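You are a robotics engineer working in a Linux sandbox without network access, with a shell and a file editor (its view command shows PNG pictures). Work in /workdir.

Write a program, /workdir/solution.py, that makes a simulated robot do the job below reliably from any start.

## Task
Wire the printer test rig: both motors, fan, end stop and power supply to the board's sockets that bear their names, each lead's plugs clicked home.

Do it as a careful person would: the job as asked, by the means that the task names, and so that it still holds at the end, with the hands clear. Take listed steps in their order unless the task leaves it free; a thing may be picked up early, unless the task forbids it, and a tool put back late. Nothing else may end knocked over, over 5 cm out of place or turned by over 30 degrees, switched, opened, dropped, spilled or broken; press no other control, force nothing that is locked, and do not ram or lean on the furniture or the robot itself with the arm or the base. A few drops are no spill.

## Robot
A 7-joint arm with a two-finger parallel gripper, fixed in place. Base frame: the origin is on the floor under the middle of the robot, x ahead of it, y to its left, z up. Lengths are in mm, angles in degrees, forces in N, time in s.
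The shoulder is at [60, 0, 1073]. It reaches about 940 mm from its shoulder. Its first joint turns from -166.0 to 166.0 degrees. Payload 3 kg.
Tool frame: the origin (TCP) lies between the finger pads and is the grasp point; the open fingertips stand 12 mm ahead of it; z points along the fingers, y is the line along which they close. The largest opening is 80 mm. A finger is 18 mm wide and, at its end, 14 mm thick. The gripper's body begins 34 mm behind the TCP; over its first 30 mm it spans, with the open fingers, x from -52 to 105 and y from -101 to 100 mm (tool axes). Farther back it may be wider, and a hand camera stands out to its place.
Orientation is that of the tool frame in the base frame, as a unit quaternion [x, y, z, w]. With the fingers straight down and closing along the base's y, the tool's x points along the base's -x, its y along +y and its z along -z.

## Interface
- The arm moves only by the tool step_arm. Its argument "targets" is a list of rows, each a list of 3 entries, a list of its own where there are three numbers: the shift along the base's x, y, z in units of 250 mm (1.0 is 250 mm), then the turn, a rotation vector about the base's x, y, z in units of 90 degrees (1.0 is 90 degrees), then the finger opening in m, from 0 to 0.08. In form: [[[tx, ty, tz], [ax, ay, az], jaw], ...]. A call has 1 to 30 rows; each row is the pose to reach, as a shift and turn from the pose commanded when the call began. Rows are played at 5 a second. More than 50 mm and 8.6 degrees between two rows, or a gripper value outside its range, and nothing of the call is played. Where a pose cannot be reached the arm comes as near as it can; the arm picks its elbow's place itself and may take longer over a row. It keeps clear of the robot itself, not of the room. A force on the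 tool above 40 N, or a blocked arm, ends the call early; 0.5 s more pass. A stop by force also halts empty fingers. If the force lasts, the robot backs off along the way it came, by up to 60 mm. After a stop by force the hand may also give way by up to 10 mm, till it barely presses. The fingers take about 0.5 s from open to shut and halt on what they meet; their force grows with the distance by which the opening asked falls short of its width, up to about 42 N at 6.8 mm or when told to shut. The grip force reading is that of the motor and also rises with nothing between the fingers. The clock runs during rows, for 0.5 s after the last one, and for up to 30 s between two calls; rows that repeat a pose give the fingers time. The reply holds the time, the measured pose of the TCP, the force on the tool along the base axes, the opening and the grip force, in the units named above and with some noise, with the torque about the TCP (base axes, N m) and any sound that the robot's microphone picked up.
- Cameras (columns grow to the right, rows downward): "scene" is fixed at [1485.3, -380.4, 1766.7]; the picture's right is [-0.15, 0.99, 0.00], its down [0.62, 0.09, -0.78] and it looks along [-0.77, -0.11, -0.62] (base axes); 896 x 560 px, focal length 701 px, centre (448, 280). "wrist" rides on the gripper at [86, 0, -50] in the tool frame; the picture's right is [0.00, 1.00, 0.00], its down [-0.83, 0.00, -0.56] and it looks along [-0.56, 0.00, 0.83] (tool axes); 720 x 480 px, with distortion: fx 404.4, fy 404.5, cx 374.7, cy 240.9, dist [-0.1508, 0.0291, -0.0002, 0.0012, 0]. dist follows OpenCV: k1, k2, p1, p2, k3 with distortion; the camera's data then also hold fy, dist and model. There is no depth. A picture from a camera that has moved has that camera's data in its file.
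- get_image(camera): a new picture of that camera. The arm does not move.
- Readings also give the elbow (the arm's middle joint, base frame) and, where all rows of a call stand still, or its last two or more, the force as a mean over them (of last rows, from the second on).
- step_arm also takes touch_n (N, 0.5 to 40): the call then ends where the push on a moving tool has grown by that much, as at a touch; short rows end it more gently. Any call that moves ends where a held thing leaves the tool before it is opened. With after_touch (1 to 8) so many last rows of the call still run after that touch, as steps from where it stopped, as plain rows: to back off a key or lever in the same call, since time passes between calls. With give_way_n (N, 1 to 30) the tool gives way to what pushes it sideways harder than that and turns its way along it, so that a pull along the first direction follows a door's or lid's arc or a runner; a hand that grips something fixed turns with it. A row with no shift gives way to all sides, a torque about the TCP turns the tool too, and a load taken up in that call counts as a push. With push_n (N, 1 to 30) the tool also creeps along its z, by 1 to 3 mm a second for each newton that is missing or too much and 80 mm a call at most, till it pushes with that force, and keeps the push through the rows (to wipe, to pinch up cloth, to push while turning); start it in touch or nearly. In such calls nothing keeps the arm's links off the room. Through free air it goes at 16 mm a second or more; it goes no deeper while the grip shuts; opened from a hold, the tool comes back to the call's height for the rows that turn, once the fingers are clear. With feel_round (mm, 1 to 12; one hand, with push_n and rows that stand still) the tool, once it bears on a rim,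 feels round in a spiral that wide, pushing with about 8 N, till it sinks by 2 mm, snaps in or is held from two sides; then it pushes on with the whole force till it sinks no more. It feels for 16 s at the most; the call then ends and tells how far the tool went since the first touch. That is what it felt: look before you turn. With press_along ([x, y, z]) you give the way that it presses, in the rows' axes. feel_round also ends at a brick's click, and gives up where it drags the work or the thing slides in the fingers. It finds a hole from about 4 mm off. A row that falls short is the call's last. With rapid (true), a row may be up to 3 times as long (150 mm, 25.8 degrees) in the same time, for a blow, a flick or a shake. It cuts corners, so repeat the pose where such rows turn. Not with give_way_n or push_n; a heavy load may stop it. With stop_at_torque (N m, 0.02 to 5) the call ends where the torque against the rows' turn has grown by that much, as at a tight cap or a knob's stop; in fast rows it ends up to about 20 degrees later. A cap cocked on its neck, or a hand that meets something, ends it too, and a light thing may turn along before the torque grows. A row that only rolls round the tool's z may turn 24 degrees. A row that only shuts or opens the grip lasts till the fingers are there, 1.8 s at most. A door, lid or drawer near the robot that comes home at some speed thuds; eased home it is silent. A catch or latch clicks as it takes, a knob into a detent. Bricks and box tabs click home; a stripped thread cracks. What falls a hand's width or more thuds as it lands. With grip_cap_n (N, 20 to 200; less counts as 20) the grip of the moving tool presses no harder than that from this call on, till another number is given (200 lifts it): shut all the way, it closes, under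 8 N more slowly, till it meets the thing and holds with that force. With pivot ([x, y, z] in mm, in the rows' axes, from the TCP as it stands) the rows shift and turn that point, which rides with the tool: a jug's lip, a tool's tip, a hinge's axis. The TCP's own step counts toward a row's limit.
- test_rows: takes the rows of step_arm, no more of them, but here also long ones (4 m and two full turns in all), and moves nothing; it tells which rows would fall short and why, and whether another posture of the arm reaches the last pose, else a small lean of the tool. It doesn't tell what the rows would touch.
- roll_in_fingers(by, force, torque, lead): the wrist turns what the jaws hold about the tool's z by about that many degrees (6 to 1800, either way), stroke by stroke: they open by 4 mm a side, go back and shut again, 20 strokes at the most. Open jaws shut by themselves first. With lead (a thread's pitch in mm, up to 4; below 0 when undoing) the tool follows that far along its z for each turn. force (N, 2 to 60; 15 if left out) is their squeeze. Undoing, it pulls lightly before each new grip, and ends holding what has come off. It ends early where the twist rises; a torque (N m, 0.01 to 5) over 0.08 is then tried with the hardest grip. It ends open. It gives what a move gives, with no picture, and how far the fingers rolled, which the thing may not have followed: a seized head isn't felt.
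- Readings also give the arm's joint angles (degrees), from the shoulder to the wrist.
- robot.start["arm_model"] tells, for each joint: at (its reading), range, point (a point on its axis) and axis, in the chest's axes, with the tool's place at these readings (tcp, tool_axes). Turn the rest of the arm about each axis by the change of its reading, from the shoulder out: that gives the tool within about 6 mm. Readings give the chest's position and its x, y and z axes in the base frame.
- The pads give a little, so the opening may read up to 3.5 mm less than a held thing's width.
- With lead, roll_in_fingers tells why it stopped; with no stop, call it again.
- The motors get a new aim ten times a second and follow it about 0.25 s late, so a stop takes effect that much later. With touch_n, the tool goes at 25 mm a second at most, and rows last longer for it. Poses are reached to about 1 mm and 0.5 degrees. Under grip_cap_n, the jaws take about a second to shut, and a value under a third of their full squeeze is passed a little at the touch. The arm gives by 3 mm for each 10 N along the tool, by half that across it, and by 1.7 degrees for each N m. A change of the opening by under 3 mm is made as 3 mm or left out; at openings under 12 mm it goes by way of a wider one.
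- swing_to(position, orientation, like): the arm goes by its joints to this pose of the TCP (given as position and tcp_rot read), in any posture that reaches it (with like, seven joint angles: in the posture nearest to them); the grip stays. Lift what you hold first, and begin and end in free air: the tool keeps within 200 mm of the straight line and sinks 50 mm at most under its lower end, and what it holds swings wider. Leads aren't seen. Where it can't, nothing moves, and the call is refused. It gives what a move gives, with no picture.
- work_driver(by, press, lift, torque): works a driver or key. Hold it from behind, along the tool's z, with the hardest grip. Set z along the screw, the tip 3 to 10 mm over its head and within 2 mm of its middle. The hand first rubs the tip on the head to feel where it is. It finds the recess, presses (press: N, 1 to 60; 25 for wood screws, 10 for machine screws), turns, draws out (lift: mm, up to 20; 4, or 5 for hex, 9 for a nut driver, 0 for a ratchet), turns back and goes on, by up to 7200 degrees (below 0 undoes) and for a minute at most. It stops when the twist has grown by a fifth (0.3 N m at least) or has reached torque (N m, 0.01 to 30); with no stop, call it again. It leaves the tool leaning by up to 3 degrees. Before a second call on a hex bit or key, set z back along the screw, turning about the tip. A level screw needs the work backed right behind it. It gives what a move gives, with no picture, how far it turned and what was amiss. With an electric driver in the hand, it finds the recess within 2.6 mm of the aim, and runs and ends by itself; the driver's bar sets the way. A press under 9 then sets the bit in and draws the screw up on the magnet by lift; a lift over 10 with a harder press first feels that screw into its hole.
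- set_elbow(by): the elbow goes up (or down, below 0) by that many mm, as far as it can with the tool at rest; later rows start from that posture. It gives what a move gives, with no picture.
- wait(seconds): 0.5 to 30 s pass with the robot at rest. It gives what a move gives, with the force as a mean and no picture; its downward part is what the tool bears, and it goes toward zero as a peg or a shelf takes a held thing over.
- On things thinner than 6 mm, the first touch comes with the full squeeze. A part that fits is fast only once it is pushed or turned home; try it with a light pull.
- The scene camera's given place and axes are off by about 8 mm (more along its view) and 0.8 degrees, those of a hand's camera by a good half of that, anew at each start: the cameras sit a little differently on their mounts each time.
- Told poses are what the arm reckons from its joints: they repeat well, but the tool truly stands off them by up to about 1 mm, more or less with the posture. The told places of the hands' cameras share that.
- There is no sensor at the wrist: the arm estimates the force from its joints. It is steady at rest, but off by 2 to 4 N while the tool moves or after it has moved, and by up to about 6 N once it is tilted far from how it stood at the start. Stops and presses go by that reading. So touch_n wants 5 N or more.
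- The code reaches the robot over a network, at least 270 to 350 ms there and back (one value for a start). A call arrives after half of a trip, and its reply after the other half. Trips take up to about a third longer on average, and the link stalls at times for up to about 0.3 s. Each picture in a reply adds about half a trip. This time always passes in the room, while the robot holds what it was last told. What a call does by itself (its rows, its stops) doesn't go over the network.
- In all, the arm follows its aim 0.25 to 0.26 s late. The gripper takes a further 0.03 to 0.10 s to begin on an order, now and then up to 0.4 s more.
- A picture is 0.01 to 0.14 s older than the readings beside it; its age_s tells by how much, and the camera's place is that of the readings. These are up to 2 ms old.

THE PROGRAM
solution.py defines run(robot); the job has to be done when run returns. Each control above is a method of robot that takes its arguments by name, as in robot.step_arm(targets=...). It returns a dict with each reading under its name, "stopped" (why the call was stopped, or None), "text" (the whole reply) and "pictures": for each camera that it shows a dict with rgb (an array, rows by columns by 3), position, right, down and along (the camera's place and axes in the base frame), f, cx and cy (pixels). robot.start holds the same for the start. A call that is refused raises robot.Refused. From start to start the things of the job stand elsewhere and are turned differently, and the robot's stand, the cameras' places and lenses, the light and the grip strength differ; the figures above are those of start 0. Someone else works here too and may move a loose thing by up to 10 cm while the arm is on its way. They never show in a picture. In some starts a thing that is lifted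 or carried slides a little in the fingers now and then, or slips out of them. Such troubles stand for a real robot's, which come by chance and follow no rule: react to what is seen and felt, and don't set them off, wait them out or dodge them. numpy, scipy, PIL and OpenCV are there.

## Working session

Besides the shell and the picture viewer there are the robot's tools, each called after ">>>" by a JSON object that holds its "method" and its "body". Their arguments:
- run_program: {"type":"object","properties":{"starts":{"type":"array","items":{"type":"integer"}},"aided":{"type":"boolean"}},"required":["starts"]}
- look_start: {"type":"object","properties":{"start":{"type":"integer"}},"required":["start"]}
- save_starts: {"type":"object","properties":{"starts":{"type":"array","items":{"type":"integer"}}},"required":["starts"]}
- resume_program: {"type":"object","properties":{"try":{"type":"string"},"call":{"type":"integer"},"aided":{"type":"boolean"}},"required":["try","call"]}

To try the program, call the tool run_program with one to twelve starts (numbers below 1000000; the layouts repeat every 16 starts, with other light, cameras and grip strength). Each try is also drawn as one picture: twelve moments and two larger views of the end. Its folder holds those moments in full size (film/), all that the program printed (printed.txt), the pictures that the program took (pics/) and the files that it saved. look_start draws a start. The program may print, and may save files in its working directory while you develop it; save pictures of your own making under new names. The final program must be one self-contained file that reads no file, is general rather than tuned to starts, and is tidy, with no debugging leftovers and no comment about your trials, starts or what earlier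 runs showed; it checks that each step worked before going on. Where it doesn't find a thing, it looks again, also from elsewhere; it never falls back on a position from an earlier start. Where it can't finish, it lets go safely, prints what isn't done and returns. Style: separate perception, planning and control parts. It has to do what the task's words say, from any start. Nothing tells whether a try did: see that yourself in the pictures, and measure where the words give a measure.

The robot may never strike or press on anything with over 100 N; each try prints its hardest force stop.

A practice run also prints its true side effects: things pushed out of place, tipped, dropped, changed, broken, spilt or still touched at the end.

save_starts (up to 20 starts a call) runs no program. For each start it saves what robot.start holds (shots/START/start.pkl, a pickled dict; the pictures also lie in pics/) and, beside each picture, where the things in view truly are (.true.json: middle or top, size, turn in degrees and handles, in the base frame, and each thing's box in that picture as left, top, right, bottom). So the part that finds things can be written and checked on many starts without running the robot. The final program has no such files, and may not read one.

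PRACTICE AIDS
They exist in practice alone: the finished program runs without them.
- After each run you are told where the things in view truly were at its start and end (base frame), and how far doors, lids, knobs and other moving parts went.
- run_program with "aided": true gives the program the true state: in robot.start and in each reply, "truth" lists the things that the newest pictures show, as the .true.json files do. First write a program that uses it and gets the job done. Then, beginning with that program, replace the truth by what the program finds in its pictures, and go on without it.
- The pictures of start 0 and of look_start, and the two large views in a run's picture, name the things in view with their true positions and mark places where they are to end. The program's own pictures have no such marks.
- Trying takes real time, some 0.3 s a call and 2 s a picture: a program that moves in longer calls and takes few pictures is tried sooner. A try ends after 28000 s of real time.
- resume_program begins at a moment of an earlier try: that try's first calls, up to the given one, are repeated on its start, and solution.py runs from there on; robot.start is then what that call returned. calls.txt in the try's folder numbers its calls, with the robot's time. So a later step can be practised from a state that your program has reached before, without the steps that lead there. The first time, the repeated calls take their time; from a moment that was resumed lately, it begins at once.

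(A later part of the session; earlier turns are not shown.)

```bash
cd /workdir && cat src/c_plan.py src/d_ctrl.py
```

```text
# ======================================================================================================
# Planning
# ======================================================================================================

Grasp = namedtuple('Grasp', 'pose approach opening width held cost')
Wall = namedtuple('Wall', 'point height')
Posture = namedtuple('Posture', 'azimuth stretch bend twist')

STAND_ANGLES = (25, 21, 17, 13, 9, 5)           # between the fingers and a plug that has been stood up
READY = 11                                      # how far off that angle a plug still goes in with ease
STEEPEST = 105                                  # the greatest angle from which it can be stood up
OVERSHOOT = 2                                   # makes up for the pads' give while a plug is stood up
LEAST_BEND = 16                                 # with a straighter wrist the arm's last joints wind up
MOST_CANT = (23, 33)                            # beyond it the pads jam on a plug's edges: across its width, its thickness
BODY_MARGIN = 3
APPROACH = 45                                   # the length of the straight way in to a grasp
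HOPELESS = 20                                   # the cost of a grasp that only serves to move a plug
# Level places within a cord's length of each socket, where the lead's other plug can wait.
PARKING = {
    'board Y MOTOR': [(88, 135, 41)], 'Y MOTOR': [(50, -190, 0)],
    'board FAN': [(88, 135, 41)], 'FAN': [(55, -225, 0)],
    'board POWER': [(42, 195, 0), (90, 135, 41)], 'POWER SUPPLY': [(40, 230, 0)],
    'board X MOTOR': [(65, -222, 0), (5, -220, 0)], 'X MOTOR': [(88, 135, 41)],
    'board END STOP': [(45, -205, 0), (-10, -200, 0)], 'END STOP': [(35, -245, 0)],
}
GRASP_ANGLES = np.array(list(itertools.product(range(0, 360, 10), (-30, -20, -10, 0, 8, 16, 24, 32), range(-24, 25, 8))))
GRASP_TURNS = np.array([hand_turn(*angles) for angles in GRASP_ANGLES])


def hand_body_points():
    grow = np.array([[-BODY_MARGIN], [BODY_MARGIN]])
    rim = np.concatenate([np.linspace(a, b, 8) for a, b in zip(CAMERA_OUTLINE, CAMERA_OUTLINE[1:])])
    camera = [np.c_[rim[:, 0] + 1, np.full(len(rim), y), rim[:, 1] + BODY_MARGIN] for y in (-15, -5, 5, 15)]
    return np.concatenate([skin(b + grow, step) for b, step in zip(HAND_BLOCKS, (9, 10, 25))] + camera)


HAND_BODY = hand_body_points()


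def hand_points(opening):
    return np.concatenate([skin(b, 4.6) for b in finger_blocks(opening)] + [HAND_BODY])


def plug_points(lead):
    return np.concatenate([skin(PLUG_BODY, 5), skin(nose_box(lead), 4)])


def upright(angle, across=0):
    """The best pose in the tool frame for a plug that is held across its width (0) or its thickness (1)."""
    R = turn(Y, angle) @ turn(Z, 0 if across else 90)
    return Pose(R, [-1, 0, 8] - R @ PLUG_MIDDLE)


def winding(pose, tether):
    """How far a cord has to go round the fingers from the held plug to the place where it is fast."""
    return 0.0 if tether is None else wrap(heading(tether - pose.p) - hand_angles(pose.R)[0])


def swivel(held, degrees):
    """A held plug after a small turn by a push on its nose: it turns about a point behind the pads' patch."""
    R = turn(Y, degrees)
    centre = pad_patch(held)[0] - Z * 3
    return Pose(R, centre - R @ centre) @ held


class Swing:
    """How the hand turns a held plug about its nose, which is hooked behind a wall that looks along y."""

    def __init__(self, lead, held, goal, wall, lean, shallower):
        self.wall, self.turns, self.tips, self.depths, self.plugs = wall, [], [], [], []
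        nose = corners(nose_box(lead))[1::2]
        tip = nose[np.argmax(held(nose) @ turn(Y, stand_angle(held)) @ X)]
        start, end = stand_angle(held), goal - OVERSHOOT
        for angle in np.linspace(start, end, max(2, int((start - end) / 4) + 2)):
            R = hand_turn(90, np.interp(angle - end, (0, 50), (min(lean, end + 6), lean)))
            held = swivel(held, angle - stand_angle(held))
            self.turns.append(R)
            self.plugs.append(held)
            self.tips.append(held(tip) * [1, 0, 1])
            self.depths.append(min(np.interp(angle - end, (10, 45), (5, 7)) - shallower, wall.height - np.ptp(held(nose) @ R[2])))
        self.last = len(self.turns) - 1

    def pose(self, step, ahead=0):
        """The hand's pose that pushes the plug on by some steps, yet stays as low as the step that it is at."""
        k = min(step + ahead, self.last)
        R = self.turns[k]
        aside, down = R @ self.tips[k], R @ self.tips[step] + Z * self.depths[step]
        return Pose(R, self.wall.point - [*aside[:2], down[2]])

    def step_at(self, pose):
        """How many steps the wall must have turned the plug with the hand at that pose."""
        return max(0, int((pose(self.tips)[:, 1] < self.wall.point[1] + 0.4).sum()) - 1)


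class Planner:
    """Knows what stands where and what the arm reaches; works out poses and ways for the hand."""

    def __init__(self, shoulder):
        self.shoulder = shoulder
        self.plugged = set()

    # ---- room and reach

    def clearance(self, points):
        """The least distance from the points to the bench, the rig and the plugs that are in."""
        blocks = [BENCH, *PARTS.values(), *BEHIND_RIG]
        for name in self.plugged:
            blocks += [box(-5.5, 5.5, -8, 8, 0, 20) + SOCKETS[name].top, box(-3, 3, -3, 3, 20, 29) + SOCKETS[name].top]
        points = points[points[:, 2] < 130]
        if not len(points):
            return 30.0
        low, high = points.min(0) - 30, points.max(0) + 30
        near = [b for b in blocks if (b[0] < high).all() and (b[1] > low).all()]
        return min([30.0] + [box_distance(points[points[:, 2] < b[1, 2] + 30], b).min(initial=30) for b in near])

    def yaw_middle(self, p):
        """The hand's yaw at which its last joint is in the middle of its range."""
        return heading(p - self.shoulder) - TWIST_MIDDLE

    def posture(self, pose):
        """With the elbow up: the wrist's bearing and distance from the shoulder, its bend and the last joint."""
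        along = pose.R[:, 2]
        flange = pose.p - HAND_LENGTH * along - self.shoulder
        forearm, first = flange, None
        for _ in range(4):
            outward = forearm - along * (forearm @ along)
            wrist = flange - WRIST_OFFSET * outward / norm(outward)
            stretch, azimuth = norm(wrist), heading(wrist)
            d = np.clip(stretch, 100, UPPER_ARM + FOREARM - 1)
            at_wrist = np.arccos((d * d + FOREARM ** 2 - UPPER_ARM ** 2) / (2 * d * FOREARM))
            slope = np.arcsin(wrist[2] / stretch) - at_wrist - np.radians(FOREARM_OFFSET)
            forearm = np.r_[wrist[:2] / norm(wrist[:2]) * np.cos(slope), np.sin(slope)]
            bend = np.degrees(np.arccos(forearm @ along))
            first = first or Posture(azimuth, stretch, 0.0, wrap(azimuth - hand_angles(pose.R)[0], TWIST_MIDDLE))
            if bend < 12 or forearm @ outward < 0:
                return first._replace(bend=bend * np.sign(forearm @ outward))
        twist = np.degrees(np.arctan2(outward @ pose.R[:, 1], -outward @ pose.R[:, 0]))
        return Posture(azimuth, stretch, bend, wrap(twist, TWIST_MIDDLE))

    def strain(self, pose):
        """Under 0 where the arm takes the pose with ease, over 1 where it can't."""
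        _, stretch, bend, twist = self.posture(pose)
        return max((stretch - 692) / 20, (250 - stretch) / 25, (LEAST_BEND - bend) / 30, (abs(twist - TWIST_MIDDLE) - 145) / 14)

    def eased(self, pose):
        """The pose, leaning as much more as the reach asks, or as much less as keeps the wrist bent."""
        across = turn(Z, heading(pose.p - self.shoulder)) @ Y
        leaning = [Pose(turn(across, -more) @ pose.R, pose.p) for more in sorted(range(-48, 41, 4), key=abs)]
        return next((pose for pose in leaning if self.strain(pose) <= 0), None) or min(leaning, key=self.strain)

    def level(self, pose):
        """The pose with the fingers as nearly straight down as the arm takes with ease."""
        return self.eased(Pose(hand_turn(hand_angles(pose.R)[0]), pose.p))

    def plain_joints(self, pose):
        """About the joint angles for that pose with the elbow up and the shoulder not wound."""
        azimuth, _, bend, twist = self.posture(pose)
        return [azimuth, 0, 0, 110, 0, bend, twist]

    def plug_angle(self, socket):
        """The stand angle with which a plug is best brought to that socket."""
        homes = {angle: seated(socket) @ upright(angle).inv for angle in STAND_ANGLES}
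        return min(homes, key=lambda angle: max(0.0, self.strain(Pose(hand_turn(0, angle), homes[angle].p))))

    def between(self, a, b, mm=45.0, degrees=8.0):
        """Poses from a (not included) to b, which keep the last joint within its range."""
        ends = [hand_angles(pose.R) for pose in (a, b)]
        for angles, pose in zip(ends, (a, b)):
            angles[0] = wrap(angles[0], self.yaw_middle(pose.p - HAND_LENGTH * pose.R[:, 2]))
        change = ends[1] - ends[0]
        swing = np.hypot(abs(change[0]) + abs(change[2]), change[1])
        n = max(1, int(np.ceil(max(norm(b.p - a.p) / mm, swing / degrees))))
        return [Pose(hand_turn(*(ends[0] + change * k / n)), a.p + (b.p - a.p) * k / n) for k in range(1, n + 1)]

    def way(self, start, goal, points, least=0.0, margin=8.0):
        """Waypoints up, across and down, no higher than it takes to keep the points clear."""
        for z in np.arange(max(least, min(start.p[2], goal.p[2])), 300, 10):
            a, b = (pose + Z * max(0, z - pose.p[2]) for pose in (start, goal))
            if all(self.clearance(pose(points)) >= margin for pose in self.between(a, b, 15, 10)):
                return [a, b, goal]
        return [start, goal]

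    def view(self, target, distance, yaw=0.0, lean=0.0):
        """The hand's pose that has the target in the middle of its picture; it leans as its reach asks."""
        turns = [hand_turn(yaw, lean + more) for more in sorted(range(-30, 41, 5), key=abs)]
        poses = [Pose(R, np.asarray(target, float) - R @ (CAMERA_AT + distance * CAMERA_ALONG)) for R in turns]
        return min(poses, key=lambda pose: max(0.0, self.strain(pose)))

    def tether(self, lead):
        """Where the lead's cord is fast, if one of its plugs is in."""
        for name in (lead.board, lead.device):
            if name in self.plugged:
                return seated(name)([0, 0, PLUG_RELIEF[0, 2]])
        return None

    # ---- picking

    def grasp(self, plug, others, socket, missed):
        """The best way to pick that plug for that socket, or None; it shuns other leads' points and missed grasps."""
        best_angle = self.plug_angle(socket)
        narrow = 4.0 if self.insertions(upright(best_angle, 1), socket) else HOPELESS
        choices = []
        for (_, lean, roll), R in zip(GRASP_ANGLES, turn(Z, heading(-plug.R[:, 2])) @ GRASP_TURNS):
            held = Pose(R.T @ plug.R)
            across = int(np.argmax(abs(held.R[1, :2])))
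            skew = np.degrees(np.arccos(min(1.0, abs(held.R[1, across]))))
            angle = stand_angle(held)
            canted = np.degrees(np.arctan2(abs(held.R[1, 1 - across]), abs(held.R[1, across])))
            if skew > 38 or canted > MOST_CANT[across] or abs(angle) > 125:
                continue
            work = 1.5 + max(0, angle - 90) / 5 if best_angle < angle < STEEPEST else HOPELESS
            if abs(angle - best_angle) < READY:
                work = 0.0
            work += sum(4 for pose in missed if norm(pose.p - plug.p) < 25 and norm(pose.R - R) < 0.4)
            choices.append((work + (skew / 12) ** 2 + abs(lean) / 30 + abs(roll) / 10 + narrow * across, R, across, skew))
        best = None
        for cost, R, across, skew in sorted(choices, key=lambda choice: choice[0]):
            if best and cost >= best.cost:
                break
            width = 2 * PLUG_BODY[1, across]
            for spare, more in ((12, 0.0), (6, 1.0)):
                grasp = self.grasp_with(plug, R, width, width + spare + skew / 3, others)
                if grasp and (not best or cost + more + grasp.cost < best.cost):
                    best = grasp._replace(cost=cost + more + grasp.cost)
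        return best

    def grasp_with(self, plug, R, width, opening, others=np.zeros((0, 3))):
        """The deepest grasp with the hand so turned; its cost is that of its flaws."""
        angle = stand_angle(Pose(R.T @ plug.R))
        sideways = R @ turn(Y, angle - 90 * np.sign(angle)) @ Z
        pose = Pose(R, plug([0, 0, -13]) - R[:, 2] * 6.3)
        if self.strain(pose) > 1:
            return None
        hand = hand_points(opening)
        for _ in range(5):
            missing = 1.0 - self.clearance(pose(hand))
            if missing < 0.05:
                break
            pose = pose + R[:, 2] * -max(0.4, missing)
        held = self.squared(pose.inv @ plug)
        area = pad_patch(held)[1]
        if missing >= 0.05 or area < 80:
            return None
        for approach in (sideways, R[:, 2]):
            if min(self.clearance((pose + approach * -back)(hand)) for back in (8, 18, 30, APPROACH)) >= 0.9:
                between = box(-10, 10, -opening / 2 - 15, opening / 2 + 15, -25, 16)
                in_the_way = (box_distance(pose.inv(others), between) < 0).sum()
                cost = max(0, 140 - area) / 12 + 2 * max(0, self.strain(pose)) + min(8, np.sqrt(in_the_way))
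                return Grasp(pose, approach, opening, width, held, cost)
        return None

    def lay_down(self, points, held, spot, cord):
        """The hand's pose that has the held plug just over a spot: nearly lying, its tail to where its cord goes."""
        flat, yaw = float(np.clip(stand_angle(held) - 90, -30, 30)), heading(cord - spot)
        choices = sorted(itertools.product(range(-150, 151, 15), range(0, 61, 5)), key=lambda c: abs(c[0]) + 2 * c[1])
        poses = [Pose(hand_turn(yaw + aside, flat + more), spot) for aside, more in choices if flat + more <= 40]
        lowered = []
        for pose in sorted(poses, key=lambda pose: max(0.0, self.strain(pose)))[:40]:
            pose = pose + (Z * 25 - pose.R @ held(PLUG_MIDDLE))
            for _ in range(6):
                pose = pose + Z * (1.5 - self.clearance(pose(points)))
            lowered.append(pose)
            if pose(held(corners(PLUG_BODY)))[:, 2].min() < spot[2] + 9:
                return pose
        return min(lowered, key=lambda pose: pose.p[2])

    @staticmethod
    def squared(held):
        """A plug's pose in the tool frame once the pads have closed on it."""
        across = int(np.argmax(abs(held.R[1, :2])))
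        axis = held.R[:, across] * np.sign(held.R[1, across])
        R = Rotation.align_vectors([Y], [axis])[0].as_matrix() @ held.R
        return Pose(R, held(PLUG_MIDDLE) * [1, 0, 1] - R @ PLUG_MIDDLE)

    # ---- standing a plug up between the pads

    def walls(self):
        """Upright faces of the rig that look to the left, over which the hand leans with a well bent wrist."""
        for name, socket in SOCKETS.items():
            if name not in self.plugged:
                yield Wall(socket.top + Y * 9.5, socket.height)
        yield Wall(np.r_[56, PARTS['supply'][1, 1:]], 30)

    def swing(self, lead, held, socket, near):
        """The best way to stand up a plug that is near that place for that socket, or None."""
        hand, goal, tether = hand_points(16), self.plug_angle(socket), self.tether(lead)
        found = []
        for wall in self.walls():
            for lean, shallower in itertools.product((48, 42, 36, 31), (0, 1.5)):
                slant = stand_angle(held) - lean
                if slant > 64 or (lean == 48 and slant < 48):
                    continue
                swing = Swing(lead, held, goal, wall, lean, shallower)
                poses = [swing.pose(0) + [0, 3, 15], swing.pose(swing.last)] + [swing.pose(k) for k in range(0, swing.last, 3)]
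                wound = abs(winding(poses[1], tether))
                if tether is not None and norm((poses[0].p - tether)[:2]) + wound / 4 > CORD_LENGTH - 55:
                    break
                strain = max(self.strain(pose) for pose in poses)
                poses += [swing.pose(k, 3) + Z * 1.5 for k in range(0, swing.last, 3)]
                if strain > 1 or min(swing.depths) < 2.5 or any(self.clearance(pose(hand)) < 0.7 for pose in poses):
                    continue
                detour = norm((wall.point - near)[:2]) + (0 if tether is None else norm((wall.point - SOCKETS[socket].top)[:2]))
                cost = detour / 70 + max(0, slant - 45) / 5 + 7 - max(swing.depths) + 3 * max(0, strain) + max(0, wound - 150) / 10
                found.append((cost, swing))
        return min(found, key=lambda f: f[0])[1] if found else None

    def layings(self, lead):
        """The sockets that may take the lead's first plug, each with a place for the second one to wait."""
        found = []
        for first, second in ((lead.board, lead.device), (lead.device, lead.board)):
            self.plugged.add(first)
            if first == lead.board or self.swing(lead, upright(85) + [4, 0, -1.5], second, SOCKETS[first].top):
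                found += [(first, np.array(spot, float)) for spot in PARKING[first]]
            self.plugged.discard(first)
        return found

    # ---- plugging in

    def insertions(self, held, socket, tether=None):
        """The hand's poses with the held plug home in the socket, the best first."""
        centred = held + Y * -held(PLUG_MIDDLE)[1]
        hand = hand_points(abs(held.R[1]) @ [16, 11, 0] + 3)
        found = []
        for flip in (1, -1):
            pose = seated(socket, flip) @ centred.inv
            room = min(self.clearance((pose + Z * up)(hand)) for up in (0, 15))
            if room > -0.7 and self.strain(pose) <= 1:
                cost = max(0, self.strain(pose)) + abs(hand_angles(pose.R)[0]) / 30 + abs(winding(pose, tether)) / 90
                found.append((cost, seated(socket, flip) @ held.inv))
        return [pose for _, pose in sorted(found, key=lambda f: f[0])]


# ======================================================================================================
# Control
# ======================================================================================================

class Arm:
    """Moves the hand through poses that are given in the working frame."""

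    def __init__(self, robot):
        self.robot = robot
        self.reply = robot.start
        self.frame = Pose()
        self.jaw = min(80.0, self.reply['width'])
        self.aim = self.pose
        self.sounds = Counter()
        self.hitch = None                       # why the last move ended early

    @property
    def pose(self):
        told = Pose(Rotation.from_quat(self.reply['tcp_rot']).as_matrix(), self.reply['position'])
        return self.frame.inv @ told

    @property
    def width(self):
        return self.reply['width']

    @property
    def grips(self):
        return self.width > 8 and self.width - self.jaw > 0.5 and self.reply['grip_force'] > 5

    @property
    def force(self):
        return self.frame.R.T @ np.asarray(self.reply.get('mean force', self.reply['ft_force']), float)

    def work_in(self, frame):
        self.aim = frame.inv @ self.frame @ self.aim
        self.frame = frame

    def row(self, pose):
        shift = self.frame.R @ (pose.p - self.aim.p) / 250
        swing = self.frame.R @ turn_vector(pose.R @ self.aim.R.T) / 90
        return [shift.tolist(), swing.tolist(), self.jaw / 1000]

    def note(self, reply):
        """Takes in the reply to a move; tells whether the move came to its end."""
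        self.reply = reply
        self.sounds.update(re.findall('snap|pop', str(reply.get('heard', ''))))
        self.hitch = reply['stopped'] or ('a pose is out of reach' if 'out of reach' in reply['text'] else None)
        if self.hitch:
            self.aim = self.pose
        return not self.hitch

    def follow(self, poses, jaw=None, rest=0, **options):
        """Plays the poses as rows; tells whether they were all reached without a stop."""
        if jaw is not None:
            self.jaw = float(np.clip(jaw, 0, 80))
        poses = list(poses) or [self.aim]
        poses += poses[-1:] * rest
        while poses:
            n = 1
            while n < min(30, len(poses)) and norm(turn_vector(poses[n].R @ self.aim.R.T)) < 165:
                n += 1
            if not self.note(self.robot.step_arm(targets=[self.row(pose) for pose in poses[:n]], **options)):
                return False
            self.aim, poses = poses[n - 1], poses[n:]
        return True

    def change_posture(self, joints):
        """Keeps the hand's pose and takes the posture that is nearest to those joint angles, if there is a way."""
        try:
            self.note(self.robot.swing_to(position=list(self.reply['position']), orientation=list(self.reply['tcp_rot']),
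                                          like=[float(angle) for angle in joints]))
        except self.robot.Refused:
            pass
        self.aim = self.pose

    def picture(self, camera='wrist'):
        return self.robot.get_image(camera=camera)['pictures'][camera]
```

```bash
cd /workdir && cat src/b2_plugs.py src/b3_held.py
```

```text
# ---- loose plugs

Sighting = namedtuple('Sighting', 'pose score')

LOOKALIKES = {colour: [PARTS[n] for n, s in SOCKETS.items() if s.colour == colour] for colour in ('red', 'yellow', 'white')}
LOOKALIKES['red'] += [PARTS['switch board']]
LOOKALIKES['white'] += [PARTS[n] for n in ('supply', 'left motor', 'right motor', 'heat sinks')] + LABELS
LOOKALIKES['green'] = [PARTS['board']] + [PARTS[n] + [[39, -2, 0], [2, 2, 2]] for n in ('left motor', 'right motor')]
LOOKALIKES['blue'] = []


def first_hit(origin, rays, blocks):
    """How far each ray goes till it meets one of the boxes."""
    hit = np.full(len(rays), np.inf)
    for block in blocks:
        t = (block[:, None] - origin) / np.where(rays == 0, 1e-9, rays)
        near, far = t.min(0).max(1), t.max(0).min(1)
        hit = np.minimum(hit, np.where((near < far) & (near > 0), near, np.inf))
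    return hit


def blobs(view, colour, height=20, blocks=()):
    """Rays to the patches of that colour, outside the blocks, that have a plug's size at that height; cords are too thin."""
    ahead = view.pose.R[:, 2]
    scale = view.scale(view.pose.p + ahead * (view.pose.p[2] - height) / max(0.4, -ahead[2]))
    disc = cv2.getStructuringElement(cv2.MORPH_ELLIPSE, (int(3.3 * scale) * 2 + 1,) * 2)
    mask = cv2.morphologyEx(np.uint8(view.colour(colour) * view.free > 0.5), cv2.MORPH_CLOSE, np.ones((3, 3), np.uint8))
    for block in blocks:
        if view.shows(corners(block), -150).all():
            cv2.fillConvexPoly(mask, cv2.convexHull(np.int32(view.project(corners(block)))), 0)
    _, _, stats, middles = cv2.connectedComponentsWithStats(cv2.morphologyEx(mask, cv2.MORPH_OPEN, disc))
    area = stats[:, cv2.CC_STAT_AREA] / scale ** 2
    middles = middles[(area > 50) & (area < 1800)]
    return view.rays(middles) if len(middles) else np.zeros((0, 3))


def plug_places(views, colour):
    """Places above the bench where two views agree on a plug-sized patch of that colour."""
    rays = [np.r_[blobs(view, colour), blobs(view, colour, blocks=LOOKALIKES[colour])] for view in views]
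    found = []
    for i, j in itertools.combinations(range(len(views)), 2):
        a, b = views[i].pose.p, views[j].pose.p
        for u, v in itertools.product(rays[i], rays[j]):
            s, t = np.linalg.lstsq(np.c_[u, -v], b - a, rcond=None)[0]
            place, gap = (a + s * u + b + t * v) / 2, norm(a + s * u - b - t * v)
            inside = any(box_distance(place, block) < 2.5 for block in LOOKALIKES[colour] + [PARTS['board']])
            if gap < 5 and min(s, t) > 60 and -8 < place[2] < 130 and not inside:
                found.append((gap - norm(a - b) / 50, place))
    places = []
    for _, place in sorted(found, key=lambda f: f[0]):
        if all(norm(place - other) > 11 for other in places) and colour_fill(views, colour, place) > 0.6:
            places.append(place)
    return places


def outline_distance(pixels, points):
    """About how far each pixel lies outside the convex outline of the points."""
    hull = points[cv2.convexHull(np.float32(points), returnPoints=False)[:, 0]]
    edges = np.roll(hull, -1, 0) - hull
    normals = edges[:, ::-1] * [1, -1] / (norm(edges, axis=1, keepdims=True) + 1e-9)
    return (normals @ pixels.T - (hull * normals).sum(1)[:, None]).max(0)


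class PlugModel:
    """A plug as it shows, in convex pieces with rounded edges: body, nose, black strain relief and the cord's beginning."""

    def __init__(self, lead):
        square = np.array([[1, 1], [1, -1], [-1, -1], [-1, 1]] * 2)
        ring = np.array([(turn(Z, angle) @ X)[:2] for angle in range(0, 360, 45)])
        w, t = np.array(lead.nose) * [0.46, 0.5] + [0.16, 0.1]
        pieces = [[(square * [7.5, 5.0], -0.5), (square * [7.5, 5.0], -19.4)],
                  [(square[:4] * [w, t], -2), (square[:4] * [w, t], 5.95), (square * [w - 0.95, t - 0.95], 6.9)],
                  [(ring * 3.56, -19.7), (ring * 2.48, -25.7)],
                  [(square * 0.8, -26.6), (square * 0.8, -32)]]
        self.cores = np.array([[(x, y, z) for outline, z in piece for x, y in outline] for piece in pieces])
        self.radii = np.array([0.35, 0.0, 0.0, 0.9])
        self.colour = lead.colour


class Patch:
    """The part of a view round a place, for comparing with a plug's outline."""

    def __init__(self, view, place, model, mm):
        self.view, self.model, self.scale = view, model, view.scale(place)
        self.soft = max(1.2, mm * self.scale)
        steps = np.arange(-27, 27.1, mm) * self.scale
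        pixels = np.stack(np.meshgrid(steps, steps), -1).reshape(-1, 2)
        self.pixels = pixels[norm(pixels, axis=1) < 27.1 * self.scale] + view.project(place)
        rays, origin = view.rays(self.pixels), view.pose.p
        solid = first_hit(origin, rays, PARTS.values())
        alike = first_hit(origin, rays, [block + [[-1], [1]] for block in LOOKALIKES[model.colour]])
        usable = (solid > norm(place - origin) - 6) & ~(np.isfinite(alike) & (alike <= solid))
        self.weight = view.read(view.free, self.pixels) * usable
        self.colour, self.black = (view.read(view.colour(name), self.pixels) for name in (model.colour, 'black'))

    def draw(self, pose, grow=0.0):
        """Where the lead's colour and the black should show."""
        outlines = self.view.project(pose(self.model.cores))
        body, nose, relief, cord = (ramp(outline_distance(self.pixels, points) - (r + grow) * self.scale, self.soft, -self.soft)
                                    for points, r in zip(outlines, self.model.radii))
        solid = np.maximum(body, nose)
        if pose.R[:, 2] @ (pose.p - self.view.pose.p) > 0:
            return np.maximum(solid * (1 - relief), cord), relief * (1 - cord)
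        return np.maximum(solid, cord * (1 - relief)), relief * (1 - solid)

    def misses(self, pose):
        colour, black = self.draw(pose)
        return np.r_[(colour - self.colour) * self.weight, 0.7 * black * (1 - self.black) * self.weight]

    def agreement(self, pose):
        """The share of the plug that is in sight, and how well its outline fits there (1 at best)."""
        inner, wide = self.draw(pose, -0.5)[0], sum(self.draw(pose, 3.0))
        ring = np.clip(wide - sum(self.draw(pose, 0.7)), 0, 1) * self.weight
        seen = inner * self.weight
        return seen.sum() / (inner.sum() + 1), seen @ self.colour / (seen.sum() + 1) - ring @ self.colour / (ring.sum() + 1)


def plug_turns():
    """A coarse spread of the ways that a plug can be turned."""
    for dip, count in ((-30, 12), (0, 18), (25, 16), (50, 12), (75, 6)):
        for yaw, roll in itertools.product(np.arange(count) * 360 / count, (90, 45, 0, -45)):
            yield turn(Z, yaw) @ turn(Y, 90 + dip) @ turn(Z, roll)


PLUG_TURNS = list(plug_turns())


def settle(patches, pose, rounds):
    """The pose near that one whose outline fits the patches best, and what is left of the misfit."""
    middle = pose(PLUG_MIDDLE)

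    def moved(six):
        R = turn(six[3:], 5) @ pose.R
        return Pose(R, middle + six[:3] - R @ PLUG_MIDDLE)

    def misses(six):
        trial = moved(six)
        sunk = min(0.0, trial(corners(PLUG_BODY))[:, 2].min() + 0.5)
        return np.concatenate([patch.misses(trial) for patch in patches] + [[sunk], six * 0.03])

    six, miss = np.zeros(6), misses(np.zeros(6))
    for _ in range(rounds):
        slope = np.array([(misses(six + step) - miss) / 0.15 for step in np.eye(6) * 0.15])
        step = np.linalg.solve(slope @ slope.T + 0.3 * np.eye(6), -slope @ miss)
        tries = [(misses(six + step * k), six + step * k) for k in (2.0, 1.0, 0.4)]
        better, there = min(tries, key=lambda t: t[0] @ t[0])
        if better @ better > miss @ miss - 0.02:
            break
        miss, six = better, there
    return moved(six), miss @ miss


def refine_plug(views, lead, pose):
    """A plug's pose from the views that show it, starting at that pose."""
    model, middle = PlugModel(lead), pose(PLUG_MIDDLE)
    patches = [Patch(view, middle, model, 0.6) for view in views if view.shows(middle)]
    pose, _ = settle(patches, pose, 8)
    fits = [fit for share, fit in (patch.agreement(pose) for patch in patches) if share > 0.5]
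    return Sighting(pose, (np.mean(fits) + min(fits)) / 2 if len(fits) > 1 else 0.0)


def fit_plug(views, lead, place):
    """The plug at about that place, whichever way it is turned."""
    model = PlugModel(lead)
    patches = [Patch(view, place, model, 1.3) for view in views if view.shows(place)]
    poses = [Pose(R, place - R @ (PLUG_MIDDLE + Z)) for R in PLUG_TURNS]
    costs = [sum(norm(patch.misses(pose)) ** 2 for patch in patches) for pose in poses]
    starts = []
    for k in np.argsort(costs):
        if all(norm(poses[k].R[:, 2] - s.R[:, 2]) > 0.6 or abs(poses[k].R[:, 0] @ s.R[:, 0]) < 0.8 for s in starts):
            starts.append(poses[k])
            if len(starts) == 6:
                break
    pose, _ = min((settle(patches, start, 8) for start in starts), key=lambda fit: fit[1])
    return refine_plug(views, lead, pose)


def find_plugs(views, lead, taken=()):
    """The loose plugs of that lead that the views show; those in the sockets named are left out."""
    found = []
    for place in plug_places(views, lead.colour)[:8]:
        known = [seated(name) for name in taken] + [s.pose for s in found]
        if all(norm(place - pose(PLUG_MIDDLE)) > 14 for pose in known):
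            sighting = fit_plug(views, lead, place)
            middle = sighting.pose(PLUG_MIDDLE)
            apart = all(norm(middle - pose(PLUG_MIDDLE)) > 11 for pose in known)
            if sighting.score > 0.55 and apart and box_distance(middle, PARTS['board']) > 3.5:
                found.append(sighting)
    return sorted(found, key=lambda s: -s.score)[:2]


def colour_fill(views, colour, place):
    """How much of that colour the views show round a place."""
    ball = place + corners(box(-2.5, 2.5, -2.5, 2.5, -2.5, 2.5))
    return np.mean([view.sample(view.colour(colour), ball).mean() for view in views
                    if view.sample(view.free, place[None])[0] > 0.5] or [0])


def find_hanging(view, lead, expected):
    """Where the plug hangs that is expected at about that place and just that height."""
    rays = blobs(view, lead.colour, expected[2])
    places = view.pose.p + rays * (expected[2] - view.pose.p[2]) / rays[:, 2:]
    return min((place for place in places if norm(place - expected) < 50), key=lambda place: norm(place - expected), default=expected)


def leads_near(views, plug):
    """Points round a plug, clear of it, that all views show in a lead's colour: cords and other plugs."""
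    middle = plug(PLUG_MIDDLE)
    side, up = np.arange(-40, 40, 2.0), np.arange(max(2, middle[2] - 14), middle[2] + 12, 3.0)
    points = np.stack(np.meshgrid(middle[0] + side, middle[1] + side, up), -1).reshape(-1, 3)
    points = points[box_distance(plug.inv(points), box(-8, 8, -5.5, 5.5, -34, 7)) > 3.5]
    for block in PARTS.values():
        points = points[box_distance(points, block) > 1.5]
    views = [view for view in views if view.shows(middle, 30)]
    for view in views:
        own = view.project(plug(corners(box(-8, 8, -5.5, 5.5, -20, 7))))
        points = points[outline_distance(view.project(points), own) > view.scale(middle)]
    hits = [np.min([view.sample(np.maximum(view.colour(lead.colour), 1 - view.free), points) for view in views], 0)
            for lead in LEADS]
    return points[np.max(hits, 0) > 0.6]


def socket_state(views, lead, socket):
    """What the views show of a socket: 'filled' with a plug of the lead, 'empty', or 'hidden'."""
    body = seated(socket)(skin(box(-5, 5, -3, 3, -17, -6), 3))
    views = [view for view in views if view.shows(body).all() and view.sample(view.free, body).min() > 0.5]
    if sum(find_mouth(view, socket, Pose(), 2) is not None for view in views) > 1:
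        return 'empty'
    fills = [view.sample(view.colour(lead.colour), body).mean() for view in views]
    return 'filled' if len(views) > 1 and np.median(fills) > 0.45 else 'hidden'


# ---- a plug between the pads

def slipped(held, x, y, z, degrees):
    """A held plug after a shift and a turn about its middle."""
    R = turn(Y, degrees)
    middle = held(PLUG_MIDDLE)
    return Pose(R, middle + [x, y, z] - R @ middle) @ held


def can_be_held(held):
    return pad_patch(held)[1] > 35 and -130 < stand_angle(held) < 130


Outline = namedtuple('Outline', 'points normals radii worth any_colour')


class HeldPlug:
    """Fits a plug's outline to the edges in a view of the hand; a state is a slip from the expected pose."""

    def __init__(self, view, lead, expected, width, doubt):
        self.view, self.model, self.expected, self.width = view, PlugModel(lead), expected, width
        self.doubt = np.array([doubt[0], 2, doubt[0], doubt[1]])
        self.slopes = {}
        for sigma in (1.6, 0.8):
            soft = cv2.GaussianBlur(np.sqrt(view.rgb + 8), (0, 0), sigma)
            self.slopes[sigma] = [cv2.Sobel(soft, cv2.CV_32F, *order) * sigma / 8 for order in ((1, 0), (0, 1))]
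        hue = cv2.GaussianBlur(view.rgb + 6, (0, 0), 0.8)
        hue /= hue.sum(2, keepdims=True)
        own = np.median(view.sample(hue, view.tool(expected(skin(box(-4, 4, -1, 1, -14, -6), 2)))), 0)
        self.alike = np.float32(ramp(norm(hue - own, axis=2), 0.04 + 0.5 * norm(own - 1 / 3), 0.015 + 0.2 * norm(own - 1 / 3)))

    def edge_strength(self, sigma, pixels, outline):
        """How clearly the plug ends at those pixels; the last but one axis runs along the outline."""
        right, down = (self.view.read(slope, pixels) for slope in self.slopes[sigma])
        inside = np.maximum(self.view.read(self.alike, pixels - 2.5 * sigma * outline.normals), outline.any_colour)
        return norm(right * outline.normals[:, :1] + down * outline.normals[:, 1:], axis=-1) * (0.25 + 0.75 * inside)

    def outline(self, held):
        """The edges of the silhouette and of the body's nearest face: tool-frame points, outward in the picture."""
        view = self.view
        pieces = list(held(self.model.cores[:3]))
        towards = held.R[:, :2].T @ (CAMERA_AT - held.p) * abs(held.R[1, 1::-1])
        side = np.argmax(abs(towards))
        pieces.append(pieces[0][self.model.cores[0][:, side] * towards[side] > 0])
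        radii = self.model.radii[[0, 1, 2, 0]]
        shapes, scale = [view.project(view.tool(piece)) for piece in pieces], view.scale(view.tool(held.p))
        rows = []
        for k, (piece, shape) in enumerate(zip(pieces, shapes)):
            order = cv2.convexHull(np.float32(shape), returnPoints=False)[:, 0]
            for i, j in zip(order, np.roll(order, -1)):
                edge = shape[j] - shape[i]
                if norm(edge) < 3 or (k == 3 and abs(edge[1]) > abs(edge[0])):
                    continue
                count = int(norm(edge) / 3) + 1
                along = (np.arange(count)[:, None] + 0.5) / count
                normal = edge[::-1] * [1, -1] / norm(edge)
                pixels = shape[i] + along * edge + normal * radii[k] * scale
                bare = pixels[:, 1] < view.size[1] - 6
                for m in {0, 1, 2} - {k} if k < 3 else ():
                    bare &= outline_distance(pixels, shapes[m]) > (radii[m] + 0.5) * scale
                rows += [(*point, *normal, radii[k], k) for point in (piece[i] + along * (piece[j] - piece[i]))[bare]]
        points, normals, radii, piece = np.split(np.array(rows), [3, 5, 6], axis=1)
        middle, half = held(PLUG_MIDDLE)[1], self.width / 2 - radii[:, 0]
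        pinched = (piece[:, 0] == 0) & (abs(normals[:, 0]) > 0.7) & (abs(points[:, 0]) < 10) & (points[:, 2] < 12.5)
        points[pinched, 1] = np.clip(points[:, 1], middle - half, middle + half)[pinched]
        return Outline(points, normals, radii, np.where(pinched, 0.3, 1.0), (piece[:, 0] == 2) | (normals[:, 1] > 0.7))

    def shown(self, points, outline):
        local = self.view.pose.inv(self.view.tool(points))
        return self.view.pixels_of(local) + outline.normals * outline.radii * self.view.focal[0] / local[..., 2:]

    def unlikeliness(self, states):
        return np.log1p(((states / self.doubt) ** 2).sum(-1))

    def search(self):
        """The best states on a coarse grid, one for each of three ranges of the angle."""
        view = self.view
        shifts = np.stack(np.meshgrid(np.arange(-8, 8.1, 1.0), (-1, 0, 1), np.arange(-8.25, 8.3, 0.75)), -1).reshape(-1, 1, 3)
        inside = np.concatenate([skin(box(-5, 5, -3, 3, -17, -3), 5), skin(box(-1, 1, -1, 1, 1, 5), 2)])
        best = []
        for degrees in np.arange(-35, 36, 5):
            held = slipped(self.expected, 0, 0, 0, degrees)
            outline = self.outline(held)
            strength = self.edge_strength(1.6, self.shown(outline.points + shifts, outline), outline)
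            states = np.c_[shifts[:, 0], np.full(len(shifts), degrees)]
            score = np.average(strength / (strength + 0.35), 1, outline.worth) - 0.012 * self.unlikeliness(states)
            score += 0.25 * view.sample(self.alike, view.tool(held(inside) + shifts)).mean(1)
            best.append((score.max(), *states[np.argmax(score)]))
        return [np.array(max(best[k:k + 5])[1:]) for k in (0, 5, 10)]

    def refine(self, state):
        """The state near that one whose outline lies on edges, and the share that does, less where its colour goes on."""
        for reach in (5, 4, 3, 2):
            steps = np.arange(-reach, reach + 0.01, 0.2)[:, None]
            held = slipped(self.expected, *state)
            outline = self.outline(held)
            pixels = self.shown(outline.points, outline)
            strength = self.edge_strength(0.8, pixels + steps[:, None] * outline.normals, outline)
            peak = np.argmax(strength * (1 - 0.25 * (steps / reach) ** 2), 0)
            height = strength[peak, np.arange(len(peak))]
            weight = outline.worth * (abs(steps[peak, 0]) < reach - 0.1) * height / (height + 0.3)
            edges, own = pixels + steps[peak] * outline.normals, held.inv(outline.points)

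            def misses(s):
                off = ((self.shown(slipped(self.expected, *s)(own), outline) - edges) * outline.normals).sum(1)
                return np.r_[off * weight, s / self.doubt * 0.5]

            fit = least_squares(misses, state, loss='soft_l1', f_scale=0.3, xtol=1e-3)
            state = fit.x
        share = np.average((abs(fit.fun[:-4]) < 0.7 * weight) & (height > 0.15), weights=outline.worth)
        beyond = self.view.read(self.alike, edges + 7 * outline.normals)
        return state, share - 0.25 * np.average(beyond, weights=1e-6 + (outline.worth > 0.5) * (outline.normals[:, 1] < 0.5))


def find_held(view, lead, expected, width, doubt):
    """The pose of the plug in the tool frame, which may be off the expected one by about doubt (mm, degrees)."""
    plug = HeldPlug(view, lead, expected, width, doubt)
    fits = [plug.refine(state) for state in [np.zeros(4)] + plug.search()]
    fits = [fit for fit in fits if can_be_held(slipped(expected, *fit[0]))] + [(np.zeros(4), 0.3)]
    state, score = max(fits, key=lambda fit: fit[1] - 0.04 * plug.unlikeliness(fit[0]))
    return Sighting(slipped(expected, *state), score)
```

```bash
cd /workdir && cat src/b1_percept.py; cat dev/pr.sh dev/sh.py dev/lib.py dev/ed.py
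```

```text
# ======================================================================================================
# Perception
# ======================================================================================================

BENCH_HEIGHT = 880                              # only where the search for the rig begins


def ramp(value, lo, hi):
    return np.clip((value - lo) / (hi - lo), 0, 1)


def camera_pose(picture):
    u, _, vt = np.linalg.svd(np.array([picture['right'], picture['down'], picture['along']]).T)
    return Pose(u @ vt, picture['position'])


class View:
    """A picture with its camera, placed in the working frame."""

    def __init__(self, picture, frame=Pose(), mount=Pose(), gains=(1, 1, 1)):
        self.told = camera_pose(picture)
        self.pose = frame.inv @ self.told @ mount
        self.focal = np.array([picture['f'], picture.get('fy', picture['f'])])
        self.centre = np.array([picture['cx'], picture['cy']])
        self.dist = np.asarray(picture.get('dist', np.zeros(5)), float)
        self.rgb = np.asarray(picture['rgb'], np.float32) * np.float32(gains)
        self.size = np.array(self.rgb.shape[1::-1])
        self.maps = {}
        self.free = np.ones(self.rgb.shape[:2], np.float32)
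        self.tool = None

    def add_hand(self, tool, opening):
        """Notes where the hand was, and that its fingers hide a part of the picture."""
        self.tool = tool
        links = [box(-12, 12, opening / 2, opening / 2 + 45, -45, -16) * [1, side, 1] for side in (1, -1)]
        for block in finger_blocks(opening) + links:
            outline = cv2.convexHull(np.int32(self.project(tool(skin(np.sort(block, axis=0), 8)))))
            cv2.fillConvexPoly(self.free, outline, 0)
        self.free = cv2.erode(self.free, np.ones((9, 9), np.uint8))

    def pixels_of(self, local):
        """Where points of the camera's own frame show."""
        x, y = (local[..., k] / np.maximum(local[..., 2], 1.0) for k in (0, 1))
        k1, k2, p1, p2, k3 = self.dist
        r = np.minimum(x * x + y * y, 2.5)
        gain = 1 + r * (k1 + r * (k2 + r * k3))
        bent = [x * gain + 2 * p1 * x * y + p2 * (r + 2 * x * x), y * gain + p1 * (r + 2 * y * y) + 2 * p2 * x * y]
        return np.stack(bent, -1) * self.focal + self.centre

    def project(self, points):
        return self.pixels_of(self.pose.inv(points))

    def rays(self, pixels):
        matrix = np.array([[self.focal[0], 0, self.centre[0]], [0, self.focal[1], self.centre[1]], [0, 0, 1]])
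        flat = cv2.undistortPointsIter(np.asarray(pixels, float).reshape(-1, 1, 2), matrix, self.dist, None, None,
                                       (cv2.TERM_CRITERIA_COUNT, 12, 0))[:, 0]
        rays = np.c_[flat, np.ones(len(flat))] @ self.pose.R.T
        return rays / norm(rays, axis=1, keepdims=True)

    def scale(self, point):
        """Pixels to the millimetre at that point."""
        return self.focal[0] / max(1.0, self.pose.inv(point)[2])

    def shows(self, points, border=5):
        pixels = self.project(points)
        return ((pixels > border) & (pixels < self.size - border)).all(-1)

    @staticmethod
    def read(image, pixels):
        flat = np.float32(pixels).reshape(-1, 2)
        padded = np.resize(flat, (len(flat) // 1000 + 1, 1000, 2))
        values = cv2.remap(image, padded, None, cv2.INTER_LINEAR).reshape(-1, *image.shape[2:])
        return values[:len(flat)].reshape(pixels.shape[:-1] + image.shape[2:])

    def sample(self, image, points):
        return self.read(image, self.project(points))

    def colour(self, name):
        """How much each pixel looks like that colour, from 0 to 1."""
        if name not in self.maps:
            soft = cv2.GaussianBlur(self.rgb, (0, 0), 0.7)
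            hue, _, value = cv2.split(cv2.cvtColor(soft, cv2.COLOR_RGB2HSV))
            vivid = (value - soft.min(2)) / (value + 6)
            light = value / np.median(value)

            def near(middle, half):
                return ramp(abs(wrap(hue - middle)), half + 6, half - 6)

            self.maps = {
                'red': near(358, 17) * ramp(vivid, 0.36, 0.58),
                'yellow': near(46, 14) * ramp(vivid, 0.54, 0.72),
                'green': near(130, 45) * ramp(vivid, 0.2, 0.4),
                'blue': near(220, 28) * ramp(vivid, 0.3, 0.52),
                'white': ramp(vivid, 0.25, 0.15) * ramp(light, 0.55, 0.8),
                'black': ramp(light, 0.5, 0.25) * ramp(vivid, 0.7, 0.45),
                'board': near(150, 50) * ramp(vivid, 0.1, 0.25) * ramp(light, 1.3, 0.9),
            }
        return self.maps[name]


# ---- the rig

def top_points(block, step, inset=0.0):
    x, y = (np.linspace(lo + inset, hi - inset, max(2, int((hi - lo) / step))) for lo, hi in block.T[:2])
    return np.stack(np.meshgrid(x, y, block[1, 2]), -1).reshape(-1, 3)


def rig_marks():
    """Points of the rig, in groups: the colour that they have and the group's weight."""
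    def tops(colour):
        return np.concatenate([top_points(PARTS[n], 9, 1.5) for n, s in SOCKETS.items() if s.colour == colour])

    board = PARTS['board']
    around = top_points(board + [[-16, -16, 0], [16, 16, 0]], 12)
    return [('board', top_points(board, 14, 6), 1.5), ('board', around[box_distance(around, board) > 10], -1.0),
            ('red', tops('red'), 1.0), ('yellow', tops('yellow'), 1.0), ('white', tops('white'), 1.0),
            ('white', top_points(PARTS['supply'], 20, 5), 0.7), ('black', top_points(PARTS['fan'], 12, 5), 0.5)]


RIG_MARKS = rig_marks()


def rig_pose(x, y, z, yaw):
    return Pose(turn(Z, yaw), (x, y, z))


def rig_search(view, around, reach, steps, blur):
    """The best (x, y, z, yaw) of the rig on a grid, and its score."""
    axes = [middle + np.arange(-half, half + 1e-6, step) for middle, half, step in zip(around, reach, steps)]
    places = np.stack(np.meshgrid(*axes[:3]), -1).reshape(-1, 1, 3)
    sigma = blur * view.scale(around[:3])
    maps = {name: cv2.GaussianBlur(view.colour(name), (0, 0), sigma) for name, _, _ in RIG_MARKS}
    scores = np.array([sum(weight * view.sample(maps[name], places + points @ turn(Z, yaw).T).mean(1)
                           for name, points, weight in RIG_MARKS) for yaw in axes[3]])
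    i, j = np.unravel_index(np.argmax(scores), scores.shape)
    return np.r_[places[j, 0], axes[3][i]], scores[i, j]


def spot_rig(view):
    """The rig's rough (x, y, z, yaw) in the base frame from one picture, or None."""
    x, y = np.meshgrid(np.arange(-300, 1100, 5.0), np.arange(-1000, 1000, 5.0))
    plan = view.sample(view.colour('board'), np.stack([x, y, np.full_like(x, BENCH_HEIGHT + 15)], -1))
    plan = cv2.GaussianBlur(plan, (0, 0), 6) - cv2.GaussianBlur(plan, (0, 0), 16)
    found = []
    for _ in range(4):
        k = np.unravel_index(np.argmax(plan), plan.shape)
        guess, _ = rig_search(view, [x[k], y[k], BENCH_HEIGHT, 0], (32, 32, 0, 180), (8, 8, 1, 8), 5)
        found.append(rig_search(view, guess, (9, 9, 20, 6), (3, 3, 10, 2), 2))
        plan[np.hypot(x - x[k], y - y[k]) < 90] = -1
    guess, score = max(found, key=lambda f: f[1])
    return guess if score > 2.7 else None


def find_mouth(view, name, place, reach):
    """The middle of a socket's mouth near that place, on the level of it, or None."""
    step, socket = 0.25, SOCKETS[name]
    def grid(half):
        return np.meshgrid(*(np.arange(-round(h / step), round(h / step) + 1) * step for h in half), indexing='ij')

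    x, y = grid((7, 8.75))
    outside = np.maximum(abs(x) - socket.mouth[0] / 2, abs(y) - socket.mouth[1] / 2)
    template = np.float32(ramp(outside, -0.5, 0.8))
    x, y = grid((7 + reach, 8.75 + reach))
    points = place(np.stack([x, y, np.zeros_like(x)], -1) + socket.top)
    if not view.shows(points).all():
        return None
    mix = {'white': (0.3, 0.4, 0.3), 'red': (1, -0.7, 0), 'yellow': (0.5, 0.5, -0.9)}[socket.colour]
    match = cv2.matchTemplate(view.sample(view.rgb, points) @ np.float32(mix), template, cv2.TM_CCOEFF_NORMED)
    i, j = np.unravel_index(np.argmax(match), match.shape)
    if match[i, j] < 0.72 or not (0 < i < match.shape[0] - 1 and 0 < j < match.shape[1] - 1):
        return None
    shift = [k + (a - c) / (2 * (a - 2 * b + c)) for k, (a, b, c) in ((i, match[i - 1:i + 2, j]), (j, match[i, j - 1:j + 2]))]
    return place(np.r_[np.array(shift) * step - reach, 0] + socket.top)


def survey_rig(pictures, guess):
    """The rig's frame, the hand camera's error on its mount and its colour gains; None if they don't fit."""
    views = [View(picture) for picture in pictures]
    places = [rig_pose(*rig_search(view, guess, (24, 24, 12, 3), (3, 3, 12, 1.5), 2)[0]) for view in views]
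    state = np.r_[guess, np.zeros(6)]
    for reach in (7, 3):
        seen = []
        for view, place in zip(views, places):
            for name, socket in SOCKETS.items():
                mouth = find_mouth(view, name, place, reach)
                if mouth is not None:
                    seen.append((view, socket, view.project(mouth)))
        if len(seen) < 4 * len(views):
            return None

        def misses(s):
            rig, mount = rig_pose(*s[:4]), Pose.of(s[4:])
            return np.concatenate([view.pixels_of((view.told @ mount).inv(rig(socket.top))) - pixel
                                   for view, socket, pixel in seen] + [s[4:7] / 30, s[7:] / 3])

        fit = least_squares(misses, state, loss='soft_l1', f_scale=0.4)
        state = fit.x
        places = [rig_pose(*state[:4])] * len(views)
        for view in views:
            view.pose = view.told @ Pose.of(state[4:])
    if np.median(abs(fit.fun)) > 0.6:
        return None
    rims = [view.sample(view.rgb, places[0](socket.top + np.array([[-5.8, 0, 0], [5.8, 0, 0]])))
            for view, socket, _ in seen if socket.colour == 'white']
    rims = np.concatenate(rims)
    tint = np.median(rims / rims.mean(1, keepdims=True), 0)
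    return places[0], Pose.of(state[4:]), 1 / tint
#!/bin/bash
# pr.sh RUN START from to [pattern to drop]
f=$(ls -d /workdir/runs/$(printf %03d $1)_start$2)/printed.txt
awk -v a=${3:-0} -v b=${4:-99999} '/^\[[0-9]+\|/{split(substr($1,2),x,"|"); n=x[1]+0} n>=a&&n<=b' $f | grep -v -E "${5:-walls|mouth|took|probes|^  File|^    [a-z~ ]*[a-z~^]}" | sed -E 's/ +/ /g; s/\[ /[/g; s/ \]/]/g; s/stopped in row ([0-9]+): (.{25}).*/STOP\1 \2/' | cut -c1-130
# sh.py run cols scale idx...   (h = all held overlays, p = all plug overlays)
from lib import *
L=load(sys.argv[1]); cols=int(sys.argv[2]); sc=float(sys.argv[3]); ims=[]
for a in sys.argv[4:]:
    if a=='h':
        for i,e in enumerate(L):
            if 'held' in e: c,ex,p,d,s=e['held']; ims.append(overlay(vw(e),LEAD[c],Pose(*e['tool'])@Pose(*p),25,int(300*sc),f'{i} {s:.2f} {stand_angle(Pose(*p)):.0f}'))
    elif a=='p':
        for i,e in enumerate(L):
            for c,p,s in e.get('plugs',[]): ims.append(overlay(vw(L[i-1]),LEAD[c],Pose(*p),40,int(300*sc),f'{i} {s:.2f}'))
    else:
        e=L[int(a)]; v=vw(e); im=bgr(v)
        if e['cam']=='scene':
            c=v.project(np.array([30,0,30.])).astype(int); im=cv2.resize(cv2.getRectSubPix(im,(360,240),(float(c[0]),float(c[1]))),(720,480),interpolation=cv2.INTER_CUBIC)
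        im=cv2.resize(im,None,fx=sc,fy=sc,interpolation=cv2.INTER_AREA if sc<1 else cv2.INTER_CUBIC); cv2.putText(im,f"{a} {e['step']}",(3,14),0,.5,(0,255,255)); ims.append(im)
sheet(ims,cols,'/workdir/v/a.png')
import sys,os,glob,json,pickle,time
sys.path.insert(0,'/workdir/dev')
DBG={}
for _f in sorted(glob.glob('/workdir/src/*.py')): exec(compile(open(_f).read(),_f,'exec'))
from sheet import sheet,pics
np.set_printoptions(precision=2,suppress=True,linewidth=200)
def bgr(v): return np.ascontiguousarray(np.clip(v.rgb,0,255).astype(np.uint8)[...,::-1])
def overlay(v,lead,pose,half=30,size=200,txt=''):
    m=PlugModel(lead); c=v.project(pose(PLUG_MIDDLE)); h=half*v.scale(pose(PLUG_MIDDLE)); k=size/(2*h)
    M=np.array([[k,0,size/2-k*c[0]],[0,k,size/2-k*c[1]]]); im=cv2.warpAffine(bgr(v),M,(size,size),flags=cv2.INTER_CUBIC)
    for b in (PLUG_BODY,nose_box(lead)):
        q=v.project(pose(corners(b)))@M[:,:2].T+M[:,2]
        for i in range(8):
            for j in (1,2,4):
                if not i&j: cv2.line(im,tuple(np.int32(q[i]*16)),tuple(np.int32(q[i|j]*16)),(255,255,0),1,cv2.LINE_AA,4)
    cv2.putText(im,txt,(2,12),0,.4,(0,255,255)); return im
def load(run):
    a,_,b=str(run).partition('.'); run=sorted(glob.glob(f'/workdir/runs/{int(a):03d}_start'+(b or '*')))[0]; L=pickle.load(open(run+'/log.pkl','rb'))
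    return L
def vw(e):
    p=dict(e['pic']); p['rgb']=cv2.imdecode(p['rgb'],1)
    if e['cam']=='scene': return View(p,Pose(*e['frame']))
    v=View(p,Pose(*e['frame']),Pose(*e['mount']),e['gains']); v.add_hand(Pose(*e['tool']),e['width']); return v
LEAD={l.colour:l for l in LEADS}
import re
def sub(f,a,b,n=1):
    f={'a':'src/a_model.py','b1':'src/b1_percept.py','b2':'src/b2_plugs.py','b3':'src/b3_held.py','c':'src/c_plan.py','d':'src/d_ctrl.py','e':'src/e_job.py','h':'dev/hook.py'}.get(f,f)
    s=open('/workdir/'+f).read(); assert s.count(a)>=1,(f,a); open('/workdir/'+f,'w').write(s.replace(a,b,n))
def between(f,a,b,new):
    f={'a':'src/a_model.py','b1':'src/b1_percept.py','b2':'src/b2_plugs.py','b3':'src/b3_held.py','c':'src/c_plan.py','d':'src/d_ctrl.py','e':'src/e_job.py','h':'dev/hook.py'}.get(f,f)
    s=open('/workdir/'+f).read(); i=s.index(a); j=s.index(b,i) if b else len(s); open('/workdir/'+f,'w').write(s[:i]+new+s[j:])
```

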